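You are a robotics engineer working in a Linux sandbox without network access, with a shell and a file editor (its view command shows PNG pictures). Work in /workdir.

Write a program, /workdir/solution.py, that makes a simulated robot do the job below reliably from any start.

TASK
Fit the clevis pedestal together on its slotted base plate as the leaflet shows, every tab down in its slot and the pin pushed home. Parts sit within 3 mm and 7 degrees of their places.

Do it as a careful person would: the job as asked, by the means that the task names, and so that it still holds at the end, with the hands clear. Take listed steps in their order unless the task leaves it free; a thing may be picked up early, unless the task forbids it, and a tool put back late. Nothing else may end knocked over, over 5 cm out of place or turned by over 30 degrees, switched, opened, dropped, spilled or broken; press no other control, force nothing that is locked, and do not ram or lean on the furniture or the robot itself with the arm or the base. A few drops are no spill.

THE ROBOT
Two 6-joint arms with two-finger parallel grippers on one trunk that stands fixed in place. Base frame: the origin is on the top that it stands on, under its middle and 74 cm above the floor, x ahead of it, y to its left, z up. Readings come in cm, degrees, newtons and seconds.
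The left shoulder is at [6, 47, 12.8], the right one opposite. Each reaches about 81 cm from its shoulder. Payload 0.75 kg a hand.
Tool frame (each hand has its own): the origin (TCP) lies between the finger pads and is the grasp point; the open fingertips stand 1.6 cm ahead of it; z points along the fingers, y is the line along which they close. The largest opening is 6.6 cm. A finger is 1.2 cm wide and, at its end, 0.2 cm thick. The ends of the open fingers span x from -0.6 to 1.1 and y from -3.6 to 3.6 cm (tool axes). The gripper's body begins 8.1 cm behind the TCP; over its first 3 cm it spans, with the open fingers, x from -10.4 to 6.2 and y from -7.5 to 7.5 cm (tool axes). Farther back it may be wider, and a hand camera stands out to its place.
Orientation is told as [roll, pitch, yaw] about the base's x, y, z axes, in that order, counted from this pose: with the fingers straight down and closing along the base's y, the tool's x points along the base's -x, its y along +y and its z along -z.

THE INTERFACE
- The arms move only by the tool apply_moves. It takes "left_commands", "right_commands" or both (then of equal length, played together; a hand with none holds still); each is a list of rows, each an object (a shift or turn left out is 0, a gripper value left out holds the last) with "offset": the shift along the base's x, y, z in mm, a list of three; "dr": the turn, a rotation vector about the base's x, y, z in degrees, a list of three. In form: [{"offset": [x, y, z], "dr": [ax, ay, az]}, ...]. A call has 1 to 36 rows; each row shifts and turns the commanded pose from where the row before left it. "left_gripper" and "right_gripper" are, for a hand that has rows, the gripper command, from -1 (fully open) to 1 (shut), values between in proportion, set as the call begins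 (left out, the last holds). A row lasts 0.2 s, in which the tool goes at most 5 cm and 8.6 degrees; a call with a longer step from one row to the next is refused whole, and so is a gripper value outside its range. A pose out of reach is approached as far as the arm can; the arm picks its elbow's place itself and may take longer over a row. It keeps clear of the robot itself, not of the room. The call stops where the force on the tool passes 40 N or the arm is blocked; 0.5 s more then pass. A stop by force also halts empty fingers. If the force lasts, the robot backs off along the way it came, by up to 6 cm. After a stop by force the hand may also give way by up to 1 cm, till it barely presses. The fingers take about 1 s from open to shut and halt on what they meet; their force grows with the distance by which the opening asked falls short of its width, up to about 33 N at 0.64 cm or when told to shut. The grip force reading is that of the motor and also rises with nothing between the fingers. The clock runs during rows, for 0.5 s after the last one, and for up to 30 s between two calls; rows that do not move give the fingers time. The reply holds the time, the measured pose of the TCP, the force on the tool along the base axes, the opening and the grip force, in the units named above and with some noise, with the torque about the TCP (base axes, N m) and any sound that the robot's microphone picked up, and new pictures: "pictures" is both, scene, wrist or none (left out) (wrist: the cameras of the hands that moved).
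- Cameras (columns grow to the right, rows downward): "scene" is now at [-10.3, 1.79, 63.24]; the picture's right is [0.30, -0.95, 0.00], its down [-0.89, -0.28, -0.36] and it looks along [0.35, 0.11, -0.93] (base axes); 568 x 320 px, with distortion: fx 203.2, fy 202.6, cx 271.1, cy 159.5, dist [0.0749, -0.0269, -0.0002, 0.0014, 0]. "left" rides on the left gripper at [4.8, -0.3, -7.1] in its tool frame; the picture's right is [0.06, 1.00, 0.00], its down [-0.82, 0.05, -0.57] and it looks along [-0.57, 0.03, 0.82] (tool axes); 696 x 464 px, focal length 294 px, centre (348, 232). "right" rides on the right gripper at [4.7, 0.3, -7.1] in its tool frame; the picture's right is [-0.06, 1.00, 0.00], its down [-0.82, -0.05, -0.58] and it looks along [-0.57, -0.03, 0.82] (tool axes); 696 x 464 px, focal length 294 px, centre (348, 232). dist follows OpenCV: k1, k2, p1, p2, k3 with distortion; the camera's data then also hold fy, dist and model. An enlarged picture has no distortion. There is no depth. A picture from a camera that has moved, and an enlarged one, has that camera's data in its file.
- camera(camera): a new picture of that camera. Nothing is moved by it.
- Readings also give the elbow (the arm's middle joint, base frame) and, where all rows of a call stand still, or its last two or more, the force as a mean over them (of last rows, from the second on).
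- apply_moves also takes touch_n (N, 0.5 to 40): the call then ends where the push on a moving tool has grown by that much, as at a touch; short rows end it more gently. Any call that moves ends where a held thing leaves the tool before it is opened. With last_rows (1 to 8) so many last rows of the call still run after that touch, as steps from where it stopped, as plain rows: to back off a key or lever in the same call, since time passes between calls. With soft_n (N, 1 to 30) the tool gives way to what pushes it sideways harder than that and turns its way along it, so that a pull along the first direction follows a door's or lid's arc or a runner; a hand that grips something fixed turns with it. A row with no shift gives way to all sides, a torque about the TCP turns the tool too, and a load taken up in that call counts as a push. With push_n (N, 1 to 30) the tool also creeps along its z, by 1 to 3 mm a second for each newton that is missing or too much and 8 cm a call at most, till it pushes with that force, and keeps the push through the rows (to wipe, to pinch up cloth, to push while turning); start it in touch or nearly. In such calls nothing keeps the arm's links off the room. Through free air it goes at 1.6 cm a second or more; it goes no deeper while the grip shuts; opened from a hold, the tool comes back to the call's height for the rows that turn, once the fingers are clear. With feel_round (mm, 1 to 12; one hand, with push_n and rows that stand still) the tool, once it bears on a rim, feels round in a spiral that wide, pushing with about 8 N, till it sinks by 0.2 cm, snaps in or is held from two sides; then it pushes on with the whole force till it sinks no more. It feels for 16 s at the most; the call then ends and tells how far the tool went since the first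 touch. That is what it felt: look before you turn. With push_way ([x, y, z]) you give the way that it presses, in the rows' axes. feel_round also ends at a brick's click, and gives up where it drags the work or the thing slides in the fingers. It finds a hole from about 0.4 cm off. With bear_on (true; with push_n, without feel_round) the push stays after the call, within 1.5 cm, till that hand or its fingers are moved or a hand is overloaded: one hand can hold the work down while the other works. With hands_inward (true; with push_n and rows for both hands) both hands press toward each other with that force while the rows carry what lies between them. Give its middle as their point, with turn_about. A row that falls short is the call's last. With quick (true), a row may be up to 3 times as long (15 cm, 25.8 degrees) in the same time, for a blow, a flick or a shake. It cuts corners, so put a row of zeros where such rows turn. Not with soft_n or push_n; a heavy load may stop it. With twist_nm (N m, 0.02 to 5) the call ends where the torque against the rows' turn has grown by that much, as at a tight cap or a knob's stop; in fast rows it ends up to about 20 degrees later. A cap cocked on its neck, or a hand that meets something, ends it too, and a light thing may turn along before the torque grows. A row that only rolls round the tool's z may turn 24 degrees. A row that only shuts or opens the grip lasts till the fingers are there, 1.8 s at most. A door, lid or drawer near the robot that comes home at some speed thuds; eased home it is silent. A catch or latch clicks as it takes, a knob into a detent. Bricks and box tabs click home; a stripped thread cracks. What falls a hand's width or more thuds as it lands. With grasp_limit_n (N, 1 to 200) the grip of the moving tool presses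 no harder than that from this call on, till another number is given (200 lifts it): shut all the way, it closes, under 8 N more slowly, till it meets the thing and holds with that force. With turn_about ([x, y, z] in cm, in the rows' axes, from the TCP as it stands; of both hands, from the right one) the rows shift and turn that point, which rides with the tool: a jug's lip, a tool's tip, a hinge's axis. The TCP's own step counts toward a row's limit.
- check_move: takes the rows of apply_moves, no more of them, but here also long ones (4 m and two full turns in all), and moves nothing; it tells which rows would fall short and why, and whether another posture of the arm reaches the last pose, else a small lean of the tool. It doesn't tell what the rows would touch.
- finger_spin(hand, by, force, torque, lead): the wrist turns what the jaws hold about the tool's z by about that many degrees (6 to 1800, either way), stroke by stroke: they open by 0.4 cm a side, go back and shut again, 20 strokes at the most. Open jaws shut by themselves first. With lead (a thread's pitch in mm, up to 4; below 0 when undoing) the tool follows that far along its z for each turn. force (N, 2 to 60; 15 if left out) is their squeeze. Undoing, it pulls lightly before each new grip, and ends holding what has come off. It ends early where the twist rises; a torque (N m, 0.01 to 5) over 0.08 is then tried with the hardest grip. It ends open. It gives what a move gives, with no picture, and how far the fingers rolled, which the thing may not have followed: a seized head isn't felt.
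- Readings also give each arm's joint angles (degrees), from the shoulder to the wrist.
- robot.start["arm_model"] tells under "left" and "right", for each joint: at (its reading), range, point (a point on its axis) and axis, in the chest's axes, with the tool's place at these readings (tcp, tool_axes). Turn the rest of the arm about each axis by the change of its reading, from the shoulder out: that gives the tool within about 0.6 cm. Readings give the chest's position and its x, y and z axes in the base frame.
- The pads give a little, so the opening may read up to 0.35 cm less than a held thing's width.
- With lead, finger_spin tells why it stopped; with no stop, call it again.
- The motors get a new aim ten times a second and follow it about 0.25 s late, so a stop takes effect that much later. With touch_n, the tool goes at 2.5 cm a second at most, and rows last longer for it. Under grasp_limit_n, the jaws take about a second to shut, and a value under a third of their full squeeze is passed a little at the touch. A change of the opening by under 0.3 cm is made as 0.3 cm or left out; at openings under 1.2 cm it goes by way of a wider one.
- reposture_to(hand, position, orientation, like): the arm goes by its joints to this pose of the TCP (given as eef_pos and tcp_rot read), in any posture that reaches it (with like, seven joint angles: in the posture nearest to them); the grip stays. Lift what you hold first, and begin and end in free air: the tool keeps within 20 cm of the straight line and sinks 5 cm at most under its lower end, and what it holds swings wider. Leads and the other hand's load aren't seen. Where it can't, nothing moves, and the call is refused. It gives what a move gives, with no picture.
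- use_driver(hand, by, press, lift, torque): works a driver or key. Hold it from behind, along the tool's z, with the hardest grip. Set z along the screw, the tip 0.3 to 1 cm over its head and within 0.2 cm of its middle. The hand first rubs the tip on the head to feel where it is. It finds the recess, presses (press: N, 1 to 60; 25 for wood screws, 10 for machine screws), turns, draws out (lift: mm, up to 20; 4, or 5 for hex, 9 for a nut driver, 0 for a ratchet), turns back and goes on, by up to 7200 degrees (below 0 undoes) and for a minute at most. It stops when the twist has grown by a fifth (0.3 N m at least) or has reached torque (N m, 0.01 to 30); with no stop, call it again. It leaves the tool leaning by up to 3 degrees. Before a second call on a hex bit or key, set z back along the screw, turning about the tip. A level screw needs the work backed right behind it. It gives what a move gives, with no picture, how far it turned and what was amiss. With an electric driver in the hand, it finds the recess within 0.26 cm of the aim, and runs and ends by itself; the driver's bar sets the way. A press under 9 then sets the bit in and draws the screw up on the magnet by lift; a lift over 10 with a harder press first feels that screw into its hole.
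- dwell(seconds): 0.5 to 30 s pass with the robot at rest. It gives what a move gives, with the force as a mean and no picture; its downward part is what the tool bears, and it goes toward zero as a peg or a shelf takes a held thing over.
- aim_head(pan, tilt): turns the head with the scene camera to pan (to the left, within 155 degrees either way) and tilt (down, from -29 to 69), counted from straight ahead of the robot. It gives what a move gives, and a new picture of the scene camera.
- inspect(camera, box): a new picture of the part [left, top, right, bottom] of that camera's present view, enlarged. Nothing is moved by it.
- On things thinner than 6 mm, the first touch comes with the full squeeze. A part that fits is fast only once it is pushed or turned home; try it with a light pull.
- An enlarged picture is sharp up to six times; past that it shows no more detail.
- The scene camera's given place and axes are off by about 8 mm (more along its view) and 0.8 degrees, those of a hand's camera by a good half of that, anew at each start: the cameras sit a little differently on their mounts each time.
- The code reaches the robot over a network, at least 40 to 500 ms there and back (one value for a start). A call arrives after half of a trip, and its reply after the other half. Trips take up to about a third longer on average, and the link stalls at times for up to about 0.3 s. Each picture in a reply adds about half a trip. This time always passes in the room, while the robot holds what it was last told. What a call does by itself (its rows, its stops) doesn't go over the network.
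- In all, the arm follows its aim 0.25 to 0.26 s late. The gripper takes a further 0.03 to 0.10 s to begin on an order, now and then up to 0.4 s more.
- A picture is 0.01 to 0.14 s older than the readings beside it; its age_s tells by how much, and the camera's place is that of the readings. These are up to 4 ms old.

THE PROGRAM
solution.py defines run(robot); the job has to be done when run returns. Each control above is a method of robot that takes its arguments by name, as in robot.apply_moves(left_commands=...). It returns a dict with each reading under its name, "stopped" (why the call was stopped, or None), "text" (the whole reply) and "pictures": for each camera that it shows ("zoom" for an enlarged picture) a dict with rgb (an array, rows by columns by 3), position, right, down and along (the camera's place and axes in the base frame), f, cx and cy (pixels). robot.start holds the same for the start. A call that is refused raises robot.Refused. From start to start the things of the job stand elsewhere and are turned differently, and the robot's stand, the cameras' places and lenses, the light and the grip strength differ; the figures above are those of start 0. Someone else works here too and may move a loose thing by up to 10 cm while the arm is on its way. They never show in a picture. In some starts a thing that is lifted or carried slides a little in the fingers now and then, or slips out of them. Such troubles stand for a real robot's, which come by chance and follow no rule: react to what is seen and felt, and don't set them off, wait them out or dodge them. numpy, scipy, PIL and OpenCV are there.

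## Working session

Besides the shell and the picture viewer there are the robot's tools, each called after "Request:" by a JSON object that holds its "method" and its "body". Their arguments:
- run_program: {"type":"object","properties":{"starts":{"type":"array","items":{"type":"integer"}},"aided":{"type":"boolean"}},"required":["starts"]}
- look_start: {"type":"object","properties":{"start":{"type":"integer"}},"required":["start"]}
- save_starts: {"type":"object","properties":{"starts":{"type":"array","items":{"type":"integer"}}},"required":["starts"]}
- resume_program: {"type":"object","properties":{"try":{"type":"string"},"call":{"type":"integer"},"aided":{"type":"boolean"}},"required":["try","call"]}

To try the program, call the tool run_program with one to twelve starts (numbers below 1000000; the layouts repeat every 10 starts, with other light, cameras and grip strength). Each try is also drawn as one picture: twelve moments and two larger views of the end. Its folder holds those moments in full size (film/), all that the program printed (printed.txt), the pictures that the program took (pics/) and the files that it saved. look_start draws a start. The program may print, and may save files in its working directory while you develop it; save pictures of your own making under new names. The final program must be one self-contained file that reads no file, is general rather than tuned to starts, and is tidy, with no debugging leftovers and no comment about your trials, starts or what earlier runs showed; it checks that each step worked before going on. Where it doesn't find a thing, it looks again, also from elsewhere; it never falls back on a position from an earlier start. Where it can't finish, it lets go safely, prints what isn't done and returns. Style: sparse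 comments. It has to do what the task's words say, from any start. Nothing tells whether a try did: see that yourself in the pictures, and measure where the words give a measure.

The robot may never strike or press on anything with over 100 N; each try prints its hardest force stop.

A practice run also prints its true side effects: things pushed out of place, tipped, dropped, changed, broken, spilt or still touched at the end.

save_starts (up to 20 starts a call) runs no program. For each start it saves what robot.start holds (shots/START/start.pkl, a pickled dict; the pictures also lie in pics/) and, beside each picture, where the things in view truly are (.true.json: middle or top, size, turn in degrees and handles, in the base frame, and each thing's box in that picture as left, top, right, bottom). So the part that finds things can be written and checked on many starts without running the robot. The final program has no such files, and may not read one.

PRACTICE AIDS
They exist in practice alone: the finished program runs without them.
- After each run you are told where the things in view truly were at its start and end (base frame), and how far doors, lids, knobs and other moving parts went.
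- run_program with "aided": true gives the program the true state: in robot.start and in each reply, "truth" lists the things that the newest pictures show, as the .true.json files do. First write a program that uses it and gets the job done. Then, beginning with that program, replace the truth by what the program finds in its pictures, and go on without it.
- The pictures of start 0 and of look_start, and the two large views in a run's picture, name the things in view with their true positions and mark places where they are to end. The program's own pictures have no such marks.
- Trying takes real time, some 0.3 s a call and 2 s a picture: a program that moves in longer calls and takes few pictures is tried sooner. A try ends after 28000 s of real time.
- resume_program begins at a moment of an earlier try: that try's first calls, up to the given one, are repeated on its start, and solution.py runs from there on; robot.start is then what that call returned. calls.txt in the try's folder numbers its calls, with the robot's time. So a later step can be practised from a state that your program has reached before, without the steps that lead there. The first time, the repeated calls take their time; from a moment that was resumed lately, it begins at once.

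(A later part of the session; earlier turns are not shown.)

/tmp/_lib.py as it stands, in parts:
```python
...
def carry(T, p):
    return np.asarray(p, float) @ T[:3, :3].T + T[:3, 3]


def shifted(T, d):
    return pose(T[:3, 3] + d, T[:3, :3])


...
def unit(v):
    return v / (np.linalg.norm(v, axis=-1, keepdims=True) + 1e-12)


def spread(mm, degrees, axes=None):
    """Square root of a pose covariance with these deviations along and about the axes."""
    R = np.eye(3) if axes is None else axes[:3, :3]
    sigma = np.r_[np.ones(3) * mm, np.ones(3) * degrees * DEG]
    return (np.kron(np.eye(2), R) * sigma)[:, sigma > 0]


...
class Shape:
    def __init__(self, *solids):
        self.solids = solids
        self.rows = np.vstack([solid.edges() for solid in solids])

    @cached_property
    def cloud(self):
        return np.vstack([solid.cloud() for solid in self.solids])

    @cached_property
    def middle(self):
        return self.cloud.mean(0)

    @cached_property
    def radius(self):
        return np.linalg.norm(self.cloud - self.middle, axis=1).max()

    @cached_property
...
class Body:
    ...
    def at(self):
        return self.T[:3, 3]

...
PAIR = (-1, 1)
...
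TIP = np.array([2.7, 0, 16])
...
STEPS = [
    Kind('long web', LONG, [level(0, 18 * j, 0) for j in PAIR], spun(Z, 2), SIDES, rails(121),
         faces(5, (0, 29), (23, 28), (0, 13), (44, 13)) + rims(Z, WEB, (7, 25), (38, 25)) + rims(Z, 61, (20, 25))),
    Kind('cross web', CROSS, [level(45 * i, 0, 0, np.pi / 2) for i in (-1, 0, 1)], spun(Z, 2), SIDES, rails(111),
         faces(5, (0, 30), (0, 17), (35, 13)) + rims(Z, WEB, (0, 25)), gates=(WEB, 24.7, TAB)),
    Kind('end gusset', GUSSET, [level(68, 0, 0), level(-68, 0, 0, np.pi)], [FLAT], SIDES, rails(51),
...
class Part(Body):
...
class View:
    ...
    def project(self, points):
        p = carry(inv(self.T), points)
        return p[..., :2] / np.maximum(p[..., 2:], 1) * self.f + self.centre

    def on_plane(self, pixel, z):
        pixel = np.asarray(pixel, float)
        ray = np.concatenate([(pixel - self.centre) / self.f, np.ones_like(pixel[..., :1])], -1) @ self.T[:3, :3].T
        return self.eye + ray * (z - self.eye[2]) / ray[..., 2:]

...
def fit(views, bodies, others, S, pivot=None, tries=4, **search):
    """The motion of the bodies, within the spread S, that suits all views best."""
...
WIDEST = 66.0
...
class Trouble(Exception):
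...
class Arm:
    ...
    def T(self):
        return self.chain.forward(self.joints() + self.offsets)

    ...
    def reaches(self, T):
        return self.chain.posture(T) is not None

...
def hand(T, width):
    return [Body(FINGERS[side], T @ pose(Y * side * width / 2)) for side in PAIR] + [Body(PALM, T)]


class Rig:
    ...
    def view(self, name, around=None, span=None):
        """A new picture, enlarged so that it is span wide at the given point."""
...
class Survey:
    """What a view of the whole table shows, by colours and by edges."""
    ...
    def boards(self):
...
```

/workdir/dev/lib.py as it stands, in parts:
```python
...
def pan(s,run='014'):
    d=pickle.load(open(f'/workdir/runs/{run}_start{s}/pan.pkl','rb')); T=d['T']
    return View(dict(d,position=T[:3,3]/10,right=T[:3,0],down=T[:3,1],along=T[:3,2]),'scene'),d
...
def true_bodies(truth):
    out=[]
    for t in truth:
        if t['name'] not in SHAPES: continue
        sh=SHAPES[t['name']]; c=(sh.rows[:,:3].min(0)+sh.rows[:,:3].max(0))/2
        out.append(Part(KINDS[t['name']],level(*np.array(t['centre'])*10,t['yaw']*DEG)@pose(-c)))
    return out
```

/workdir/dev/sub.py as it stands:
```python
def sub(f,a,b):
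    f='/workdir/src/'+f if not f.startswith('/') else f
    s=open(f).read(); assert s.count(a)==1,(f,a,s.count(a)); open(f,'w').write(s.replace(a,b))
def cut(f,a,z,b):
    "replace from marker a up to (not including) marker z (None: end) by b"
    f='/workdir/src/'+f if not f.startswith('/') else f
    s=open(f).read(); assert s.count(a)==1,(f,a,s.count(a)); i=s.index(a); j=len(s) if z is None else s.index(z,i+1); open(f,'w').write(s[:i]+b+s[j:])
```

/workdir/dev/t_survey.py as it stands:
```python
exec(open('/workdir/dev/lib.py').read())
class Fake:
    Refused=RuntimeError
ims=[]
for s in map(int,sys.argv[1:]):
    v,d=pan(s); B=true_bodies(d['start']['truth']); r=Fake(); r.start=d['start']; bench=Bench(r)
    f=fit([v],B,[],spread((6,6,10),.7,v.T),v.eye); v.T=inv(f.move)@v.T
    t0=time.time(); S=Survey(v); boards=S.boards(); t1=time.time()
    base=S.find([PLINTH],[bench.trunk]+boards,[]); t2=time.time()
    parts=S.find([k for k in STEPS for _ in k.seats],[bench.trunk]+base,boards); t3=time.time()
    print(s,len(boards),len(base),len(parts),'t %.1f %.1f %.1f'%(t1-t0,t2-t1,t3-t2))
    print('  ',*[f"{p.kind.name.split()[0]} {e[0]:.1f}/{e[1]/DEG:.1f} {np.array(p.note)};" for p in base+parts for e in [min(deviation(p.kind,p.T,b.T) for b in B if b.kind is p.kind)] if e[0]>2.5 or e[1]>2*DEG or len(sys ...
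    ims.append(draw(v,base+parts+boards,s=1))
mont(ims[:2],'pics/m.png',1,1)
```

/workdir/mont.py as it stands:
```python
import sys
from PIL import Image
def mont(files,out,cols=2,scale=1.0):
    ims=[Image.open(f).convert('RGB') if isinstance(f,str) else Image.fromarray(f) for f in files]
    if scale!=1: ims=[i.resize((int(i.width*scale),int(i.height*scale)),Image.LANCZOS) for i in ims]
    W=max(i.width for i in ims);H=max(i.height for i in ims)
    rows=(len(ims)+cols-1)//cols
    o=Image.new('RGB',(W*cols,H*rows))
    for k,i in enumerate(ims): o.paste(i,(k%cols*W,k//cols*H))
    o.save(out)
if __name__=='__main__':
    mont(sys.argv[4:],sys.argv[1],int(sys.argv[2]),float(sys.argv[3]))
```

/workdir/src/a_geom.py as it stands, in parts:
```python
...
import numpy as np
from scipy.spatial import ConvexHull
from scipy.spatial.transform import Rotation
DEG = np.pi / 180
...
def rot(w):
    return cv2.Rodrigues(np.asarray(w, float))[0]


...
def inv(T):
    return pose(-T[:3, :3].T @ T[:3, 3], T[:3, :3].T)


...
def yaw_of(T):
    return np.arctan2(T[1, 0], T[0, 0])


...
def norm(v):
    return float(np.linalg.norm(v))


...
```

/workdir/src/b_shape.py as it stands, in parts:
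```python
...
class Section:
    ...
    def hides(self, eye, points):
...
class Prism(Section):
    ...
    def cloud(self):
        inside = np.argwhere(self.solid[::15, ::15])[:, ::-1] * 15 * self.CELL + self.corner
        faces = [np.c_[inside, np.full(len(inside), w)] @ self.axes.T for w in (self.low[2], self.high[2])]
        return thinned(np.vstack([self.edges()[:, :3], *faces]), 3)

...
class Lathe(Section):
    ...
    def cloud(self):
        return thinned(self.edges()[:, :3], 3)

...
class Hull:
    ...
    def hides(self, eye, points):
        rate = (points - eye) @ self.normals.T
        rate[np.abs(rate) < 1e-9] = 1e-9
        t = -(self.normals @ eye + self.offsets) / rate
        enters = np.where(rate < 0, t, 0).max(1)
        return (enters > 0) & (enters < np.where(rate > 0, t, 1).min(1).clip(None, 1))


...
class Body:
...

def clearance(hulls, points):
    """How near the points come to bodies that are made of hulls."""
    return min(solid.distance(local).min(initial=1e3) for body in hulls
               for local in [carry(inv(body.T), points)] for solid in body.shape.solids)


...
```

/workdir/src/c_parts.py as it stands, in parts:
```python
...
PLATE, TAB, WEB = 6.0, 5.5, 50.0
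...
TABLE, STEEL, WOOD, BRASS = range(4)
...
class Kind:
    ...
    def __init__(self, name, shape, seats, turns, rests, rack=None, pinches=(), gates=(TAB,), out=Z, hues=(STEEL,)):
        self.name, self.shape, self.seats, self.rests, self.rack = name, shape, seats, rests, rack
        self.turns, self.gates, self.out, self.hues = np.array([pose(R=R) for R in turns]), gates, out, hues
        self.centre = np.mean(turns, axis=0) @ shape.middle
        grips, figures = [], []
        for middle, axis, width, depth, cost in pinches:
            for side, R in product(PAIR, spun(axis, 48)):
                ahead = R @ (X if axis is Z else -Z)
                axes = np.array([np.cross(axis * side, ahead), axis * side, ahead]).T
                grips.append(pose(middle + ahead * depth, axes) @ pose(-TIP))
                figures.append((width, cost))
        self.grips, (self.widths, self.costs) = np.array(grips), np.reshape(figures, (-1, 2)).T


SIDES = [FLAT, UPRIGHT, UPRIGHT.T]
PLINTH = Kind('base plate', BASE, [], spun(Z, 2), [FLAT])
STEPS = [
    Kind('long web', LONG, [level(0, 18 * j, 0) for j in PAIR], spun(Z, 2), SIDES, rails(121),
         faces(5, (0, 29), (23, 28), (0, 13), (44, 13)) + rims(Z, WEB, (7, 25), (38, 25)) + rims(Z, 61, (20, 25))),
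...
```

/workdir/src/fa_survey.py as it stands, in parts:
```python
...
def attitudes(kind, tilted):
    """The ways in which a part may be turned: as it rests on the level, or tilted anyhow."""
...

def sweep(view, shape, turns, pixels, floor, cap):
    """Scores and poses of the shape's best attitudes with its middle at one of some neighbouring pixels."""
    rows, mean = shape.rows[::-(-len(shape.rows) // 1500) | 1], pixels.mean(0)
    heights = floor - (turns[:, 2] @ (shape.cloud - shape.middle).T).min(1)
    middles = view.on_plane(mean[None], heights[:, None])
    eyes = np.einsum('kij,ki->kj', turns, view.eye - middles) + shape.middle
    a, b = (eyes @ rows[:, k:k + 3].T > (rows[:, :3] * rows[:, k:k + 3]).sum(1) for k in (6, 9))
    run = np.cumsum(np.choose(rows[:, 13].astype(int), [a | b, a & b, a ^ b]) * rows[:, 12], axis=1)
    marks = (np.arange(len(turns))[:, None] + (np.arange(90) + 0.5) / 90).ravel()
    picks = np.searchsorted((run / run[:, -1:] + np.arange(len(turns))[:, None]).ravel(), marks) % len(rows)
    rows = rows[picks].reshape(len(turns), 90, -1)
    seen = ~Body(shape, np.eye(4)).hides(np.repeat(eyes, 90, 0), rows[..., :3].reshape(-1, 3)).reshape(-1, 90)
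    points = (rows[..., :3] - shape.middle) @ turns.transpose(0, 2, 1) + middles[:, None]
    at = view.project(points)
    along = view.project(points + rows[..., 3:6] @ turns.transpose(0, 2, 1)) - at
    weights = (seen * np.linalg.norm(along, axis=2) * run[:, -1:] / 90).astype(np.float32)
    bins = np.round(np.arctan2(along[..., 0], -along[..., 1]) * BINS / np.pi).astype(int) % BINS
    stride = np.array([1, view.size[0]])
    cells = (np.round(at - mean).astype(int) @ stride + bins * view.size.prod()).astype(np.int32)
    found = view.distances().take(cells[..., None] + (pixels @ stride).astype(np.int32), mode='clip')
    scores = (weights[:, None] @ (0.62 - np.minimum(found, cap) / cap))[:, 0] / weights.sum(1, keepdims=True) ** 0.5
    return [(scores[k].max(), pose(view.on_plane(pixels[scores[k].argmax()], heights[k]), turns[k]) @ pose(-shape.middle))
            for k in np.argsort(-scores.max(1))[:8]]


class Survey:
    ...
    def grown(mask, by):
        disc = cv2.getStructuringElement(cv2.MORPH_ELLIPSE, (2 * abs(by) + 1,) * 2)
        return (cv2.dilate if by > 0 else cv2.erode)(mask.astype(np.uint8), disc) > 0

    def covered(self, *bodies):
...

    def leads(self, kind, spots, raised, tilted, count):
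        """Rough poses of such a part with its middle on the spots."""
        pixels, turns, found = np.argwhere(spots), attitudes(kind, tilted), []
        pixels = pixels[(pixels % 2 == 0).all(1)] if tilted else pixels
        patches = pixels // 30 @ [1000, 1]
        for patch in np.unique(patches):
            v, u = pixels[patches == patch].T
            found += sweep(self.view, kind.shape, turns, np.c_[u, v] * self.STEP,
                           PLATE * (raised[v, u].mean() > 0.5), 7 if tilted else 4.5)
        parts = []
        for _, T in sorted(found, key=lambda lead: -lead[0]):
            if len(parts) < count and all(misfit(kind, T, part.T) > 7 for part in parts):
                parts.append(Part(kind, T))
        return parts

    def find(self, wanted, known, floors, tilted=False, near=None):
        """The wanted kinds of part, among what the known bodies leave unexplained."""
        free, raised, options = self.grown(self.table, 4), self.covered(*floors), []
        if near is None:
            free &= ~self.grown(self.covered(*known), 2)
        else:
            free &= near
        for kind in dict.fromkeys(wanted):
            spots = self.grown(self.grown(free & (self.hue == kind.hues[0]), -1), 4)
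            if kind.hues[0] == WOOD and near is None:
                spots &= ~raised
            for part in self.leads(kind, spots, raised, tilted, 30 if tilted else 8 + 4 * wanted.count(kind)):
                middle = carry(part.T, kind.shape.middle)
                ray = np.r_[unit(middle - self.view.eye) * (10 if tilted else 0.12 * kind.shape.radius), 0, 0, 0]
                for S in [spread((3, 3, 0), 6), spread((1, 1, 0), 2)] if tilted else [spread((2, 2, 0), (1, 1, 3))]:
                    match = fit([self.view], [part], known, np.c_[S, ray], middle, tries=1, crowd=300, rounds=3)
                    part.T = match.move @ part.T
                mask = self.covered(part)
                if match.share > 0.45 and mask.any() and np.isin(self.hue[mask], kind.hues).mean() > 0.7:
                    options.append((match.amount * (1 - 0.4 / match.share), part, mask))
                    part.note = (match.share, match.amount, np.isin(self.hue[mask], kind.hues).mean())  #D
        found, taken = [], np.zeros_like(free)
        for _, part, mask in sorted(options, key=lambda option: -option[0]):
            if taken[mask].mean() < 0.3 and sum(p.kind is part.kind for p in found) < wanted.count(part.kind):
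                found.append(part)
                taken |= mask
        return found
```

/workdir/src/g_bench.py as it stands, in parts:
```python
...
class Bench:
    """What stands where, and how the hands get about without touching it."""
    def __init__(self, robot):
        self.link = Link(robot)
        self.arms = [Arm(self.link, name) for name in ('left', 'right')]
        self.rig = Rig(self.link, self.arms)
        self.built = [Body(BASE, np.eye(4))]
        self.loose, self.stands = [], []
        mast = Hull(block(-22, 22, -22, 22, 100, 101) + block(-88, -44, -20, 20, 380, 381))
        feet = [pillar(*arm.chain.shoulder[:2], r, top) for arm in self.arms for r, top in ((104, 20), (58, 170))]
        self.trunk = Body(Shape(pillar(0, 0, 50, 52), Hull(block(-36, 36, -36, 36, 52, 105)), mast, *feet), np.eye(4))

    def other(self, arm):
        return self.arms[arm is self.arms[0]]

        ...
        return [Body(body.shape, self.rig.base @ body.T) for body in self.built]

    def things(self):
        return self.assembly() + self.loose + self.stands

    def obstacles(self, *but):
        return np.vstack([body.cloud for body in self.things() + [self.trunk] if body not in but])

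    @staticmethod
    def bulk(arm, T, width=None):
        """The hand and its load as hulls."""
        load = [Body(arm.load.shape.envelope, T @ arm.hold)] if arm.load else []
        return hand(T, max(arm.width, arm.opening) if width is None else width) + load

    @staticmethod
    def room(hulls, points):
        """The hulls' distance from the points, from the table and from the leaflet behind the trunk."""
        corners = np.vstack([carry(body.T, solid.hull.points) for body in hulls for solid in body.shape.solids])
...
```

```bash
cd /workdir && python - <<'E'
exec(open('/workdir/dev/sub.py').read())
cut('fa_survey.py',"def sweep(","    middles = view.on_plane",'''def sweep(view, shape, turns, heights, pixels, cap):
    """Scores and poses of the shape's best attitudes with its middle at one of some neighbouring pixels."""
    rows, mean = shape.rows[::-(-len(shape.rows) // 1500) | 1], pixels.mean(0)
''')
cut('fa_survey.py',"    def leads(","        parts = []\n",'''    def leads(self, kind, spots, raised, tilted, count):
        """Rough poses of such a part with its middle on the spots."""
        pixels, turns, found = np.argwhere(spots), attitudes(kind, tilted), []
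        pixels = pixels[(pixels % 2 == 0).all(1) if tilted else pixels.sum(1) % 2 == 0]
        low = -(turns[:, 2] @ (kind.shape.cloud - kind.shape.middle).T).min(1)
        high = PLATE + np.where(turns[:, 2, 2] > 0.999, kind.shape.middle[2] + kind.footing, low)
        patches = pixels // 36 @ [1000, 1]
        for patch in np.unique(patches):
            v, u = pixels[patches == patch].T
            found += sweep(self.view, kind.shape, turns, high if raised[v, u].mean() > 0.5 else low,
                           np.c_[u, v] * self.STEP, 7 if tilted else 4.5)
''')
cut('fa_survey.py',"    def find(",None,'''    def refine(self, part, known, racked, tilted):
        """Lays a roughly placed part on the picture; gives its merit and the pixels that it covers."""
        kind, middle = part.kind, carry(part.T, part.shape.middle)
        ray = np.r_[unit(middle - self.view.eye) * (8 if tilted else 0.7), 0, 0, 0]
        for mm, degrees in ((3, 6), (1, 2)) if tilted else ((2, (0.3, 0.3, 3)), (0.5, (0.3, 0.3, 1))):
            rack = [Body(kind.rack, part.T)] if racked and kind.rack and part.T[2, 2] > 0.99 else []
            match = fit([self.view], [part], known + rack, np.c_[spread((mm, mm, 0), degrees), ray], middle,
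                        tries=int(mm > 1), crowd=150, rounds=2)
            part.T = match.move @ part.T
            if match.share < 0.4:
                return 0, None
        mask = self.covered(part)
        pure = np.isin(self.hue[mask], kind.hues).sum() / (mask.sum() + 1)
        part.note = (match.share, match.amount, pure)  #D
        return match.amount * (1 - 0.45 / match.share) * (pure > 0.6), mask

    def find(self, wanted, known, floors, tilted=False, near=None):
        """The wanted kinds of part, among what the known bodies leave unexplained or where near says."""
        free = self.grown(self.table, 4) & (~self.grown(self.covered(*known), 3) if near is None else near)
        raised, options = self.covered(*floors), []
        for kind in dict.fromkeys(wanted):
            spots = self.grown(free & (self.hue == kind.hues[0]), -1)
            spots = self.grown(self.grown(spots, 7), -6) & self.grown(self.table, -2)
            if kind.hues[0] == WOOD and near is None:
                spots &= ~raised
            for part in self.leads(kind, spots, raised, tilted, 40 if tilted else 6 + 4 * wanted.count(kind)):
                merit, mask = self.refine(part, known, any(over(body, part.at) for body in floors), tilted)
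                options += [(merit, part, mask)] * bool(merit > 4)
        found, taken = [], np.zeros_like(free)
        for _, part, mask in sorted(options, key=lambda option: -option[0]):
            if taken[mask].mean() < 0.3 and sum(p.kind is part.kind for p in found) < wanted.count(part.kind):
                found.append(part)
                taken |= mask
        return found


''')
sub('c_parts.py',"        grips, figures = [], []\n","        self.footing = -(rack or shape).cloud[:, 2].min()\n        grips, figures = [], []\n")
sub('b_shape.py',"def clearance(",'''def over(body, point):
    return bool(body.hides(point + 300 * Z, (point - 300 * Z)[None])[0])


def clearance(''')
E
export OMP_NUM_THREADS=1 OPENBLAS_NUM_THREADS=1; python -m cProfile -s tottime dev/t_survey.py 0 11 | head -24; env | grep -i thread
```

```text
0 2 1 14 t 0.1 2.2 12.8
   base 0.4/0.2 [  0.74 327.02   1.  ]; top 0.4/0.2 [  0.72 233.85   1.  ]; long 0.4/0.2 [  0.79 164.12   0.9 ]; long 0.4/0.3 [  0.78 155.18   0.91]; cross 0.4/0.1 [  0.81 113.23   0.85]; cross 0.3/0.1 [  0.82 106.45   0.87]; cross 0.4/0.3 [  0.79 106.46   0.85]; clevis 0.3/0.0 [ 0.85 67.55  0.85]; clevis 0.3/0.1 [ 0.84 63.52  0.86]; threaded 0.5/0.1 [ 0.76 66.47  1.  ]; end 0.3/0.3 [ 0.89 49.86  0.82]; end 0.3/0.1 [ 0.9  49.52  0.86]; threaded 0.6/0.1 [ 0.75 61.41  0.95]; clevis 0.3/0.2 [ 0.71 67.43  0.77]; threaded 0.4/0.1 [ 0.76 59.38  0.96];
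11 2 1 15 t 0.1 2.3 11.4
   base 0.7/0.2 [  0.8  378.72   1.  ]; top 0.6/0.3 [  0.73 245.28   1.  ]; long 0.4/0.2 [  0.81 176.12   0.89]; long 0.4/0.3 [  0.79 165.32   0.9 ]; cross 0.5/0.0 [  0.84 114.52   0.86]; cross 7.5/0.3 [  0.81 118.03   0.85]; cross 0.5/0.1 [  0.81 113.87   0.85]; clevis 0.3/0.3 [ 0.86 71.19  0.85]; clevis 0.2/0.1 [ 0.84 66.5   0.86]; clevis 0.7/0.1 [ 0.76 75.85  0.98]; threaded 0.4/0.1 [ 0.76 69.85  1.  ]; end 0.2/0.1 [ 0.92 52.09  0.86]; end 0.2/0.1 [ 0.9  51.66  0.82]; threaded 0.5/0.1 [ 0.74 63.27  1.  ]; threaded 0.5/0.1 [ 0.74 62.36  1.  ]; threaded 0.8/0.1 [ 0.75 60.94  1.  ];
         2624265 function calls (2608318 primitive calls) in 33.484 seconds

   Ordered by: internal time

   ncalls  tottime  percall  cumtime  percall filename:lineno(function)
      538    5.597    0.010    5.597    0.010 {method 'take' of 'numpy.ndarray' objects}
      534    4.966    0.009   17.100    0.032 _lib.py:1026(sweep)
    77216    3.232    0.000    3.232    0.000 {method 'reduce' of 'numpy.ufunc' objects}
     2679    3.101    0.001    5.017    0.002 _lib.py:129(hides)
     2264    2.170    0.001    2.170    0.001 {remap}
       33    1.385    0.042    1.385    0.042 {method 'encode' of 'ImagingEncoder' objects}
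     1132    1.385    0.001    4.989    0.004 _lib.py:516(crossings)
      933    0.788    0.001    0.788    0.001 {method 'choose' of 'numpy.ndarray' objects}
     2352    0.743    0.000    1.550    0.001 _lib.py:223(hides)
    13932    0.614    0.000    0.620    0.000 _lib.py:43(carry)
     6158    0.519    0.000    0.540    0.000 _methods.py:98(_clip)
      566    0.397    0.001    6.424    0.011 _lib.py:620(polish)
     1593    0.308    0.000    0.589    0.000 _lib.py:487(project)
    22905    0.293    0.000    1.283    0.000 _linalg.py:2623(norm)
      534    0.260    0.000    0.260    0.000 {method 'searchsorted' of 'numpy.ndarray' objects}
OPENBLAS_NUM_THREADS=1
OMP_NUM_THREADS=1
```

```bash
cd /workdir && python - <<'E'
exec(open('/workdir/dev/sub.py').read())
sub('fa_survey.py','''        low = -(turns[:, 2] @ (kind.shape.cloud - kind.shape.middle).T).min(1)
        high = PLATE + np.where(turns[:, 2, 2] > 0.999, kind.shape.middle[2] + kind.footing, low)
''','''        low, high = (kind.heights(turns, up) for up in (False, True))
''')
sub('fa_survey.py','''        kind, middle = part.kind, carry(part.T, part.shape.middle)
''','''        kind, guess = part.kind, carry(part.T, part.shape.middle)
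        racked = any(over(body, guess) for body in floors)
        middle = self.view.on_plane(self.view.project(guess), kind.heights(part.T[None, :3, :3], racked))
        part.T = shifted(part.T, middle - guess)
''')
sub('fa_survey.py',"def refine(self, part, known, racked, tilted)","def refine(self, part, known, floors, tilted)")
sub('fa_survey.py',"any(over(body, part.at) for body in floors), tilted)","floors, tilted)")
sub('fa_survey.py','''            spots = self.grown(free & (self.hue == kind.hues[0]), -1)
            spots = self.grown(self.grown(spots, 7), -6) & self.grown(self.table, -2)
''','''            own, fitting = (self.grown(free & np.isin(self.hue, hues), -1) for hues in (kind.hues[:1], kind.hues))
            spots = self.grown(own, 8) & self.grown(self.grown(fitting, 7), -6) & self.grown(self.table, -2)
''')
sub('c_parts.py','''np.reshape(figures, (-1, 2)).T
''','''np.reshape(figures, (-1, 2)).T

    def heights(self, turns, raised):
        """Of the part's middle in these attitudes, on the table or on a board."""
        bare = -(turns[:, 2] @ (self.shape.cloud - self.shape.middle).T).min(1)
        return PLATE + np.where(turns[:, 2, 2] > 0.999, self.shape.middle[2] + self.footing, bare) if raised else bare
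''')
E
export OMP_NUM_THREADS=1 OPENBLAS_NUM_THREADS=1; (python dev/t_survey.py 0 2 3 5 & python dev/t_survey.py 7 9 11 16; wait)
```

```text
0 2 1 15 t 0.2 2.3 11.2
  
2 2 1 15 t 0.1 2.3 9.7
  
3 2 1 15 t 0.1 2.3 10.6
  
5 2 1 15 t 0.1 2.0 8.9
  
7 2 1 15 t 0.1 2.3 10.9
  
9 2 1 15 t 0.1 2.2 11.2
  
11 2 1 15 t 0.2 2.4 10.3
  
16 2 1 15 t 0.1 2.3 10.1
  
```

```bash
cd /workdir && cat > src/h_plan.py <<'E'
# ---------------------------------------------------------------- choosing grips

SLACK, PLAY = 8.0, 3.5
DEAREST = 14.0


def awkwardness(arm, tools):
    """A rough cost of each of these tool poses for the arm."""
    wrist = tools[..., :3, :3] @ arm.chain.wrist + tools[..., :3, 3] - arm.chain.shoulder
    outward, ahead = unit(wrist * [1, 1, 0]), tools[..., :3, 2]
    aside, stretch = np.cross(Z, outward), np.linalg.norm(wrist, axis=-1) / arm.chain.span
    lean, roll = (np.arccos(c.clip(-1, 1)) for c in (-ahead[..., 2], (tools[..., :3, 1] * aside).sum(-1)))
    cost = ((lean / (40 * DEG)) ** 2 + 2 * (ahead * aside).sum(-1) ** 2 + 0.25 * (roll / (80 * DEG)) ** 3
            + (np.maximum(stretch - 0.88, 0) / 0.1) ** 2)
    return np.where((stretch < 0.98) & (lean < 82 * DEG), cost, np.inf)


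def backed(T, by):
    return T @ pose(-Z * by)


class Options:
    """What it costs an arm to hold a part in one of some poses, for each grip; guessed first, tested on demand."""

    def __init__(self, arm, poses, grips, openings, points, away, extra=0.0):
        self.arm, self.poses, self.openings, self.points, self.away = arm, poses, openings, points, away
        self.tools = poses[:, None] @ grips
        self.cost = np.maximum(awkwardness(arm, self.tools), awkwardness(arm, pose(away) @ self.tools) - 0.5) + extra
        self.tested = np.zeros(self.cost.shape, bool)

    def confirmed(self, grip):
        """Whether this grip's best pose has been tested; tests it if not."""
        k = self.cost[:, grip].argmin()
        if self.tested[k, grip]:
            return True
        T, self.tested[k, grip] = self.tools[k, grip], True
        room = Bench.room(hand(T, min(self.openings[grip], WIDEST)), self.points)
        if (room > 0.4 and all(self.arm.reaches(P) for P in (T, shifted(T, self.away), backed(T, 35)))
                and Bench.room(hand(shifted(T, self.away / 2), self.openings[grip] - 2 * PLAY), self.points) > 0.4):
            self.cost[k, grip] += 2.5 * max(1 - room / 5, 0) ** 2
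        else:
            self.cost[k, grip] = np.inf
        return False

    def pose(self, grip):
        return self.poses[self.cost[:, grip].argmin()]


class Hold:
    """An arm's grip on a part, and the part's pose for which it is meant."""

    def __init__(self, arm, T, grip, width):
        self.arm, self.T, self.grip, self.width = arm, T, grip, width

    @property
    def tool(self):
        return self.T @ self.grip

    @property
    def opening(self):
        return min(self.width + 2 * SLACK, WIDEST)


class Planner:
    """Finds how a part gets from where it is into a seat: in one hand, or passed from one to the other."""

    def __init__(self, bench, part, seats):
        self.bench, self.part, kind = bench, part, part.kind
        self.points = bench.obstacles(part)
        self.grips, self.widths, self.costs = kind.grips, kind.widths, kind.costs.copy()
        holder = next((arm for arm in bench.arms if arm.load is part), None)
        if holder:
            self.grips = np.concatenate([self.grips, inv(holder.hold)[None]])
            self.widths, self.costs = np.r_[self.widths, holder.width], np.r_[self.costs, 0]
        self.fitting = {len(kind.grips)}
        base = bench.rig.base
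        goals = np.concatenate([base @ seat @ kind.turns for seat in seats])
        self.starts, self.ends = {}, {}
        for arm in bench.arms:
            start = Options(arm, part.T @ kind.turns, self.grips, self.widths + 2 * SLACK, self.points, 40 * Z)
            if holder:
                start.cost[:], start.tested[:] = np.inf, True
                start.cost[0, -1] = 0 if arm is holder else np.inf
            far = np.linalg.norm(goals[:, :3, 3] - arm.chain.shoulder, axis=1)[:, None] / 500
            self.starts[arm] = start
            self.ends[arm] = Options(arm, goals, self.grips, self.widths + 2 * PLAY, self.points,
                                     base[:3, :3] @ kind.out * (kind.gates[0] + 12) + 15 * Z, far)

    def fits(self, grip):
        """Whether the grip is known to keep the hand off the part; tests it if not."""
        if grip in self.fitting:
            return True
        self.fitting.add(grip)
        if clearance(hand(self.grips[grip], self.widths[grip] + 4), self.part.shape.cloud) < 0.8:
            self.costs[grip] = np.inf
        return False

    def hold(self, options, grip):
        return Hold(options.arm, options.pose(grip), self.grips[grip], self.widths[grip])

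    def direct(self, limit):
        arms = self.bench.arms
        while True:
            total = np.array([self.starts[arm].cost.min(0) + self.ends[arm].cost.min(0) + self.costs for arm in arms])
            if total.min() > limit:
                return None
            k, grip = np.unravel_index(total.argmin(), total.shape)
            start, end = self.starts[arms[k]], self.ends[arms[k]]
            if self.fits(grip) and start.confirmed(grip) and end.confirmed(grip):
                return total.min(), [self.hold(start, grip), self.hold(end, grip)]

    def shortlist(self, options, count=36):
        """The cheapest holds that stand the tests."""
        found, left = [], self.costs * 0
        while len(found) < count:
            total = np.nan_to_num(options.cost.min(0) + self.costs + left, nan=np.inf)
            grip = total.argmin()
            if total[grip] > DEAREST:
                break
            if self.fits(grip) and options.confirmed(grip):
                found.append((total[grip] - left[grip], self.hold(options, grip)))
                alike = np.abs(self.grips - self.grips[grip])[:, :3].max(1) < (0.2, 0.2, 0.2, 5)
                left = left + 1.5 * alike.all(1)
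                left[grip] = np.inf
        return found

    def meeting(self, giver, taker, turn):
        """The part's pose in which both hands can have it, low over a bare stretch of the table."""
        grips = giver.grip, turn @ taker.grip
        shut, nearing = hand(grips[0], giver.width + 2 * PLAY), hand(grips[1], taker.opening)
        pairs = (shut, hand(grips[1], taker.width)), (hand(grips[0], giver.width), nearing)
        if min(Bench.apart(*pair[::way]) for pair in pairs for way in PAIR) < 4:
            return None
        down, across = unit(grips[0][:3, 2] + grips[1][:3, 2]), unit(grips[0][:3, 2] - grips[1][:3, 2])
        world = np.array([-Z, -Y * giver.arm.side, np.cross(Z, Y * giver.arm.side)])
        R = world.T @ np.array([down, across, np.cross(down, across)])
        for spot, rise, yaw in product(self.bench.clearings(self.part), (55, 80, 110, 150), (0, 25, -25)):
            T = pose((*spot, rise), rot(Z * yaw * DEG) @ R) @ pose(-self.part.shape.middle)
            tools = [(arm, backed(T @ grip, by)) for arm, grip in zip((giver.arm, taker.arm), grips) for by in (0, 50)]
            if max(awkwardness(*tool) for tool in tools) < 5.5:
                hulls = [Body(body.shape, T @ body.T) for body in shut + nearing] + [Body(self.part.shape.envelope, T)]
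                if Bench.room(hulls, self.points) > 15 and all(arm.reaches(tool) for arm, tool in tools):
                    return T
        return None

    def passed(self, limit):
        options = []
        for arm in self.bench.arms:
            givers = self.shortlist(self.starts[arm])
            takers = self.shortlist(self.ends[self.bench.other(arm)]) if givers else []
            for (a, giver), (b, taker) in product(givers, takers):
                grips = self.part.kind.turns @ taker.grip
                angles = np.arccos((grips[:, :3, 2] @ giver.grip[:3, 2]).clip(-1, 1)) / DEG
                apart = np.linalg.norm((grips - giver.grip)[:, :3] @ np.r_[TIP, 1], axis=1)
                costs = a + b + 2.5 + ((angles - 105) / 40) ** 2 + 10 / (apart + 1)
                options += [(costs[k], giver, taker, self.part.kind.turns[k])
                            for k in np.nonzero((angles > 60) & (angles < 155) & (apart > 10) & (costs < limit))[0]]
        for cost, giver, taker, turn in sorted(options, key=lambda option: option[0])[:1500]:
            T = self.meeting(giver, taker, turn)
            if T is not None:
                return cost, [giver, Hold(giver.arm, T, giver.grip, giver.width),
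                              Hold(taker.arm, T @ turn, taker.grip, taker.width), taker]
        return None

    def holds(self):
        """The holds from the first to the last."""
        best = self.direct(DEAREST)
        if best is None or best[0] > 6:
            best = self.passed(best[0] if best else 2 * DEAREST) or best
        if best is None:
            raise Trouble(f'no grip brings the {self.part.kind.name} to its seat')
        self.cost = best[0]  #D
        return best[1]


E
python - <<'E'
exec(open('/workdir/dev/sub.py').read())
sub('g_bench.py',"        self.loose, self.stands = [], []\n","        self.loose, self.boards, self.racks, self.outline = [], [], [], None\n")
sub('g_bench.py',"self.loose + self.stands","self.loose + self.boards + self.racks")
sub('g_bench.py','''    @staticmethod
    def bulk(''','''    def clearings(self, *but):
        """A few places between the arms where the table is barest."""
        spots = np.array(list(product(range(60, 400, 15), range(-240, 241, 15))), float)
        inside = [cv2.pointPolygonTest(self.outline, tuple(spot), True) for spot in spots]
        bare = np.minimum(cKDTree(self.obstacles(*but)[:, :2]).query(spots)[0], np.array(inside) - 25)
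        merit, found = np.minimum(bare, 70) - 0.05 * np.abs(spots[:, 1]), []
        for _ in range(5):
            found.append(spots[merit.argmax()])
            merit[np.linalg.norm(spots - found[-1], axis=1) < 70] = -np.inf
        return found

    @staticmethod
    def bulk(''')
sub('a_geom.py',"import ConvexHull","import ConvexHull, cKDTree")
sub('h_plan.py',"product(self.bench.clearings(self.part), (55","product(self.clearings, (55")
sub('h_plan.py','''    def meeting(''','''    @cached_property
    def clearings(self):
        return self.bench.clearings(self.part)

    def meeting(''')
E
cat > dev/t_plan.py <<'E'
exec(open('/workdir/dev/lib.py').read())
class Fake:
    Refused=RuntimeError
def desc(h):
    T=h.tool; return f"{h.arm.name[0]} tip{carry(h.grip,TIP).round()} at{T[:3,3].round()} z{T[:3,2]} face{np.arctan2(-T[1,0],-T[0,0])/DEG:.0f}"
def setup(s):
    v,d=pan(s); B=true_bodies(d['start']['truth']); r=Fake(); r.start=d['start']; bench=Bench(r); bench.link.readings=d['read']
    f=fit([v],B,[],spread((6,6,10),.7,v.T),v.eye); v.T=inv(f.move)@v.T
    S=Survey(v); bench.boards=S.boards(); bench.outline=S.outline
    bench.rig.state[:3]=*B[0].at[:2],yaw_of(B[0].T); bench.loose=B[1:]; bench.racks=[Body(p.kind.rack,p.T) for p in B[1:] if p.kind.rack]
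    return bench
if __name__=='__main__':
  for s in map(int,sys.argv[1:]):
    bench=setup(s); print(s,bench.rig.state[:3])
    for kind in STEPS:
        seats=list(kind.seats)
        while seats:
            t0=time.time(); part=min((p for p in bench.loose if p.kind is kind),key=lambda p:norm(p.at-bench.rig.base[:3,3]))
            P=Planner(bench,part,seats)
            try: H=P.holds()
            except Trouble as e: print(e); H=None
            k=int(np.argmin([norm((bench.rig.base@x-H[-1].T)[:3,3]) for x in seats])) if H else 0
            if H and (len(sys.argv)<3 or P.cost>3): print(f'{kind.name} {k} {P.cost:.1f} t{time.time()-t0:.1f}',*[desc(h) for h in (H if len(H)>2 else H[1:])],sep=' | ')
            bench.built.append(Part(kind,seats.pop(k))); bench.loose.remove(part)
E
export OMP_NUM_THREADS=1 OPENBLAS_NUM_THREADS=1; python dev/t_plan.py 2;  python dev/t_plan.py 0 5 16
```

```text
2 [143.   -45.     1.54]
long web 1 1.1 t0.2 | r tip[ 0.  0. 29.] at[125. -42.  51.] z[ 0.  0. -1.] face88
long web 0 1.1 t0.0 | r tip[ 0.  0. 29.] at[161. -43.  51.] z[ 0.  0. -1.] face88
cross web 0 1.6 t1.0 | r tip[35.  0. 13.] at[181. -91.  35.] z[-0.13  0.   -0.99] face-2
cross web 0 1.6 t0.9 | r tip[35.  0. 13.] at[183. -46.  35.] z[-0.13  0.   -0.99] face-2
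cross web 0 1.7 t0.4 | r tip[35.  0. 13.] at[184.  -1.  35.] z[-0.13  0.   -0.99] face-2
end gusset 0 3.0 t1.8 | l tip[ 5.  0. 12.] at[146.  29.  34.] z[-0.01 -0.26 -0.97] face-92
end gusset 0 7.2 t9.7 | l tip[-10.   0.  26.] at[ 80. 222.  50.] z[-0.5   0.   -0.87] face-0 | l tip[-10.   0.  26.] at[270.  16.  78.] z[ 0.   -0.5  -0.87] face90 | r tip[ 5.  0. 12.] at[270. -15.  67.] z[ 0.    0.5  -0.87] face90 | r tip[ 5.  0. 12.] at[ 140. -124.   33.] z[ 0.02  0.5  -0.87] face88
threaded boss 2 1.2 t3.8 | l tip[0. 0. 4.] at[193.  29.  26.] z[ 0.  0. -1.] face-107
threaded boss 2 1.4 t1.9 | l tip[0. 0. 8.] at[98. 32. 30.] z[ 0.  0. -1.] face-77
threaded boss 1 2.2 t1.1 | l tip[-1.  0.  8.] at[  93. -121.   30.] z[-0.14 -0.22 -0.97] face-122
threaded boss 0 2.3 t0.6 | l tip[-1.  0.  8.] at[ 188. -124.   30.] z[ 0.12 -0.23 -0.97] face-62
top plate 0 1.1 t0.2 | l tip[13.  0.  6.] at[143. -58.  69.] z[-0.   -0.13 -0.99] face-92
clevis lug 1 1.6 t0.0 | l tip[ 0.  0. 27.] at[146. -32. 105.] z[ 0.  0. -1.] face-2
clevis lug 0 1.9 t0.0 | l tip[ 0.  0. 27.] at[145. -58. 105.] z[ 0.  0. -1.] face-2
clevis pin 0 5.3 t31.0 | l tip[20.  0. -4.] at[150. 336.  34.] z[ 0.  0. -1.] face-90 | l tip[20.  0. -4.] at[240. 114. 117.] z[ 0.   -0.79 -0.62] face-15 | r tip[-6.  0.  4.] at[260.  90. 125.] z[ 0.    0.79 -0.62] face-176 | r tip[-6.  0.  4.] at[142. -71. 100.] z[ 0.01  0.38 -0.92] face88
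0 [182.    -8.     1.06]
end gusset 0 3.1 t2.5 | l tip[ 5.  0. 12.] at[218.  57.  34.] z[-0.13 -0.23 -0.97] face-119
end gusset 0 3.2 t1.4 | l tip[ 5.  0. 12.] at[144. -76.  34.] z[ 0.06  0.11 -0.99] face-119
clevis pin 0 3.0 t2.2 | l tip[-7.  0. -4.] at[166. -31.  99.] z[ 0.29 -0.01 -0.96] face-117
5 [155.    16.     1.45]
clevis pin 0 3.4 t2.6 | l tip[-8.  0.  4.] at[149. -10.  99.] z[ 0.26 -0.03 -0.97] face-97
16 [162.   -20.     1.68]
end gusset 0 4.5 t2.1 | l tip[ 5.  0. 12.] at[170. -95.  34.] z[ 0.  0. -1.] face-84
clevis pin 0 5.5 t29.8 | l tip[20.  0. -4.] at[200. 336.  34.] z[ 0.  0. -1.] face-90 | l tip[20.  0. -4.] at[300.   9.  87.] z[-0.   -0.79 -0.62] face-165 | r tip[-6.  0. -4.] at[280. -15.  95.] z[ 0.    0.79 -0.62] face-4 | r tip[-6.  0. -4.] at[165. -46. 100.] z[-0.04  0.38 -0.92] face96/tmp/_lib.py:1389: RuntimeWarning: invalid value encountered in multiply
  found, left = [], self.costs * 0
/tmp/_lib.py:1389: RuntimeWarning: invalid value encountered in multiply
  found, left = [], self.costs * 0
```

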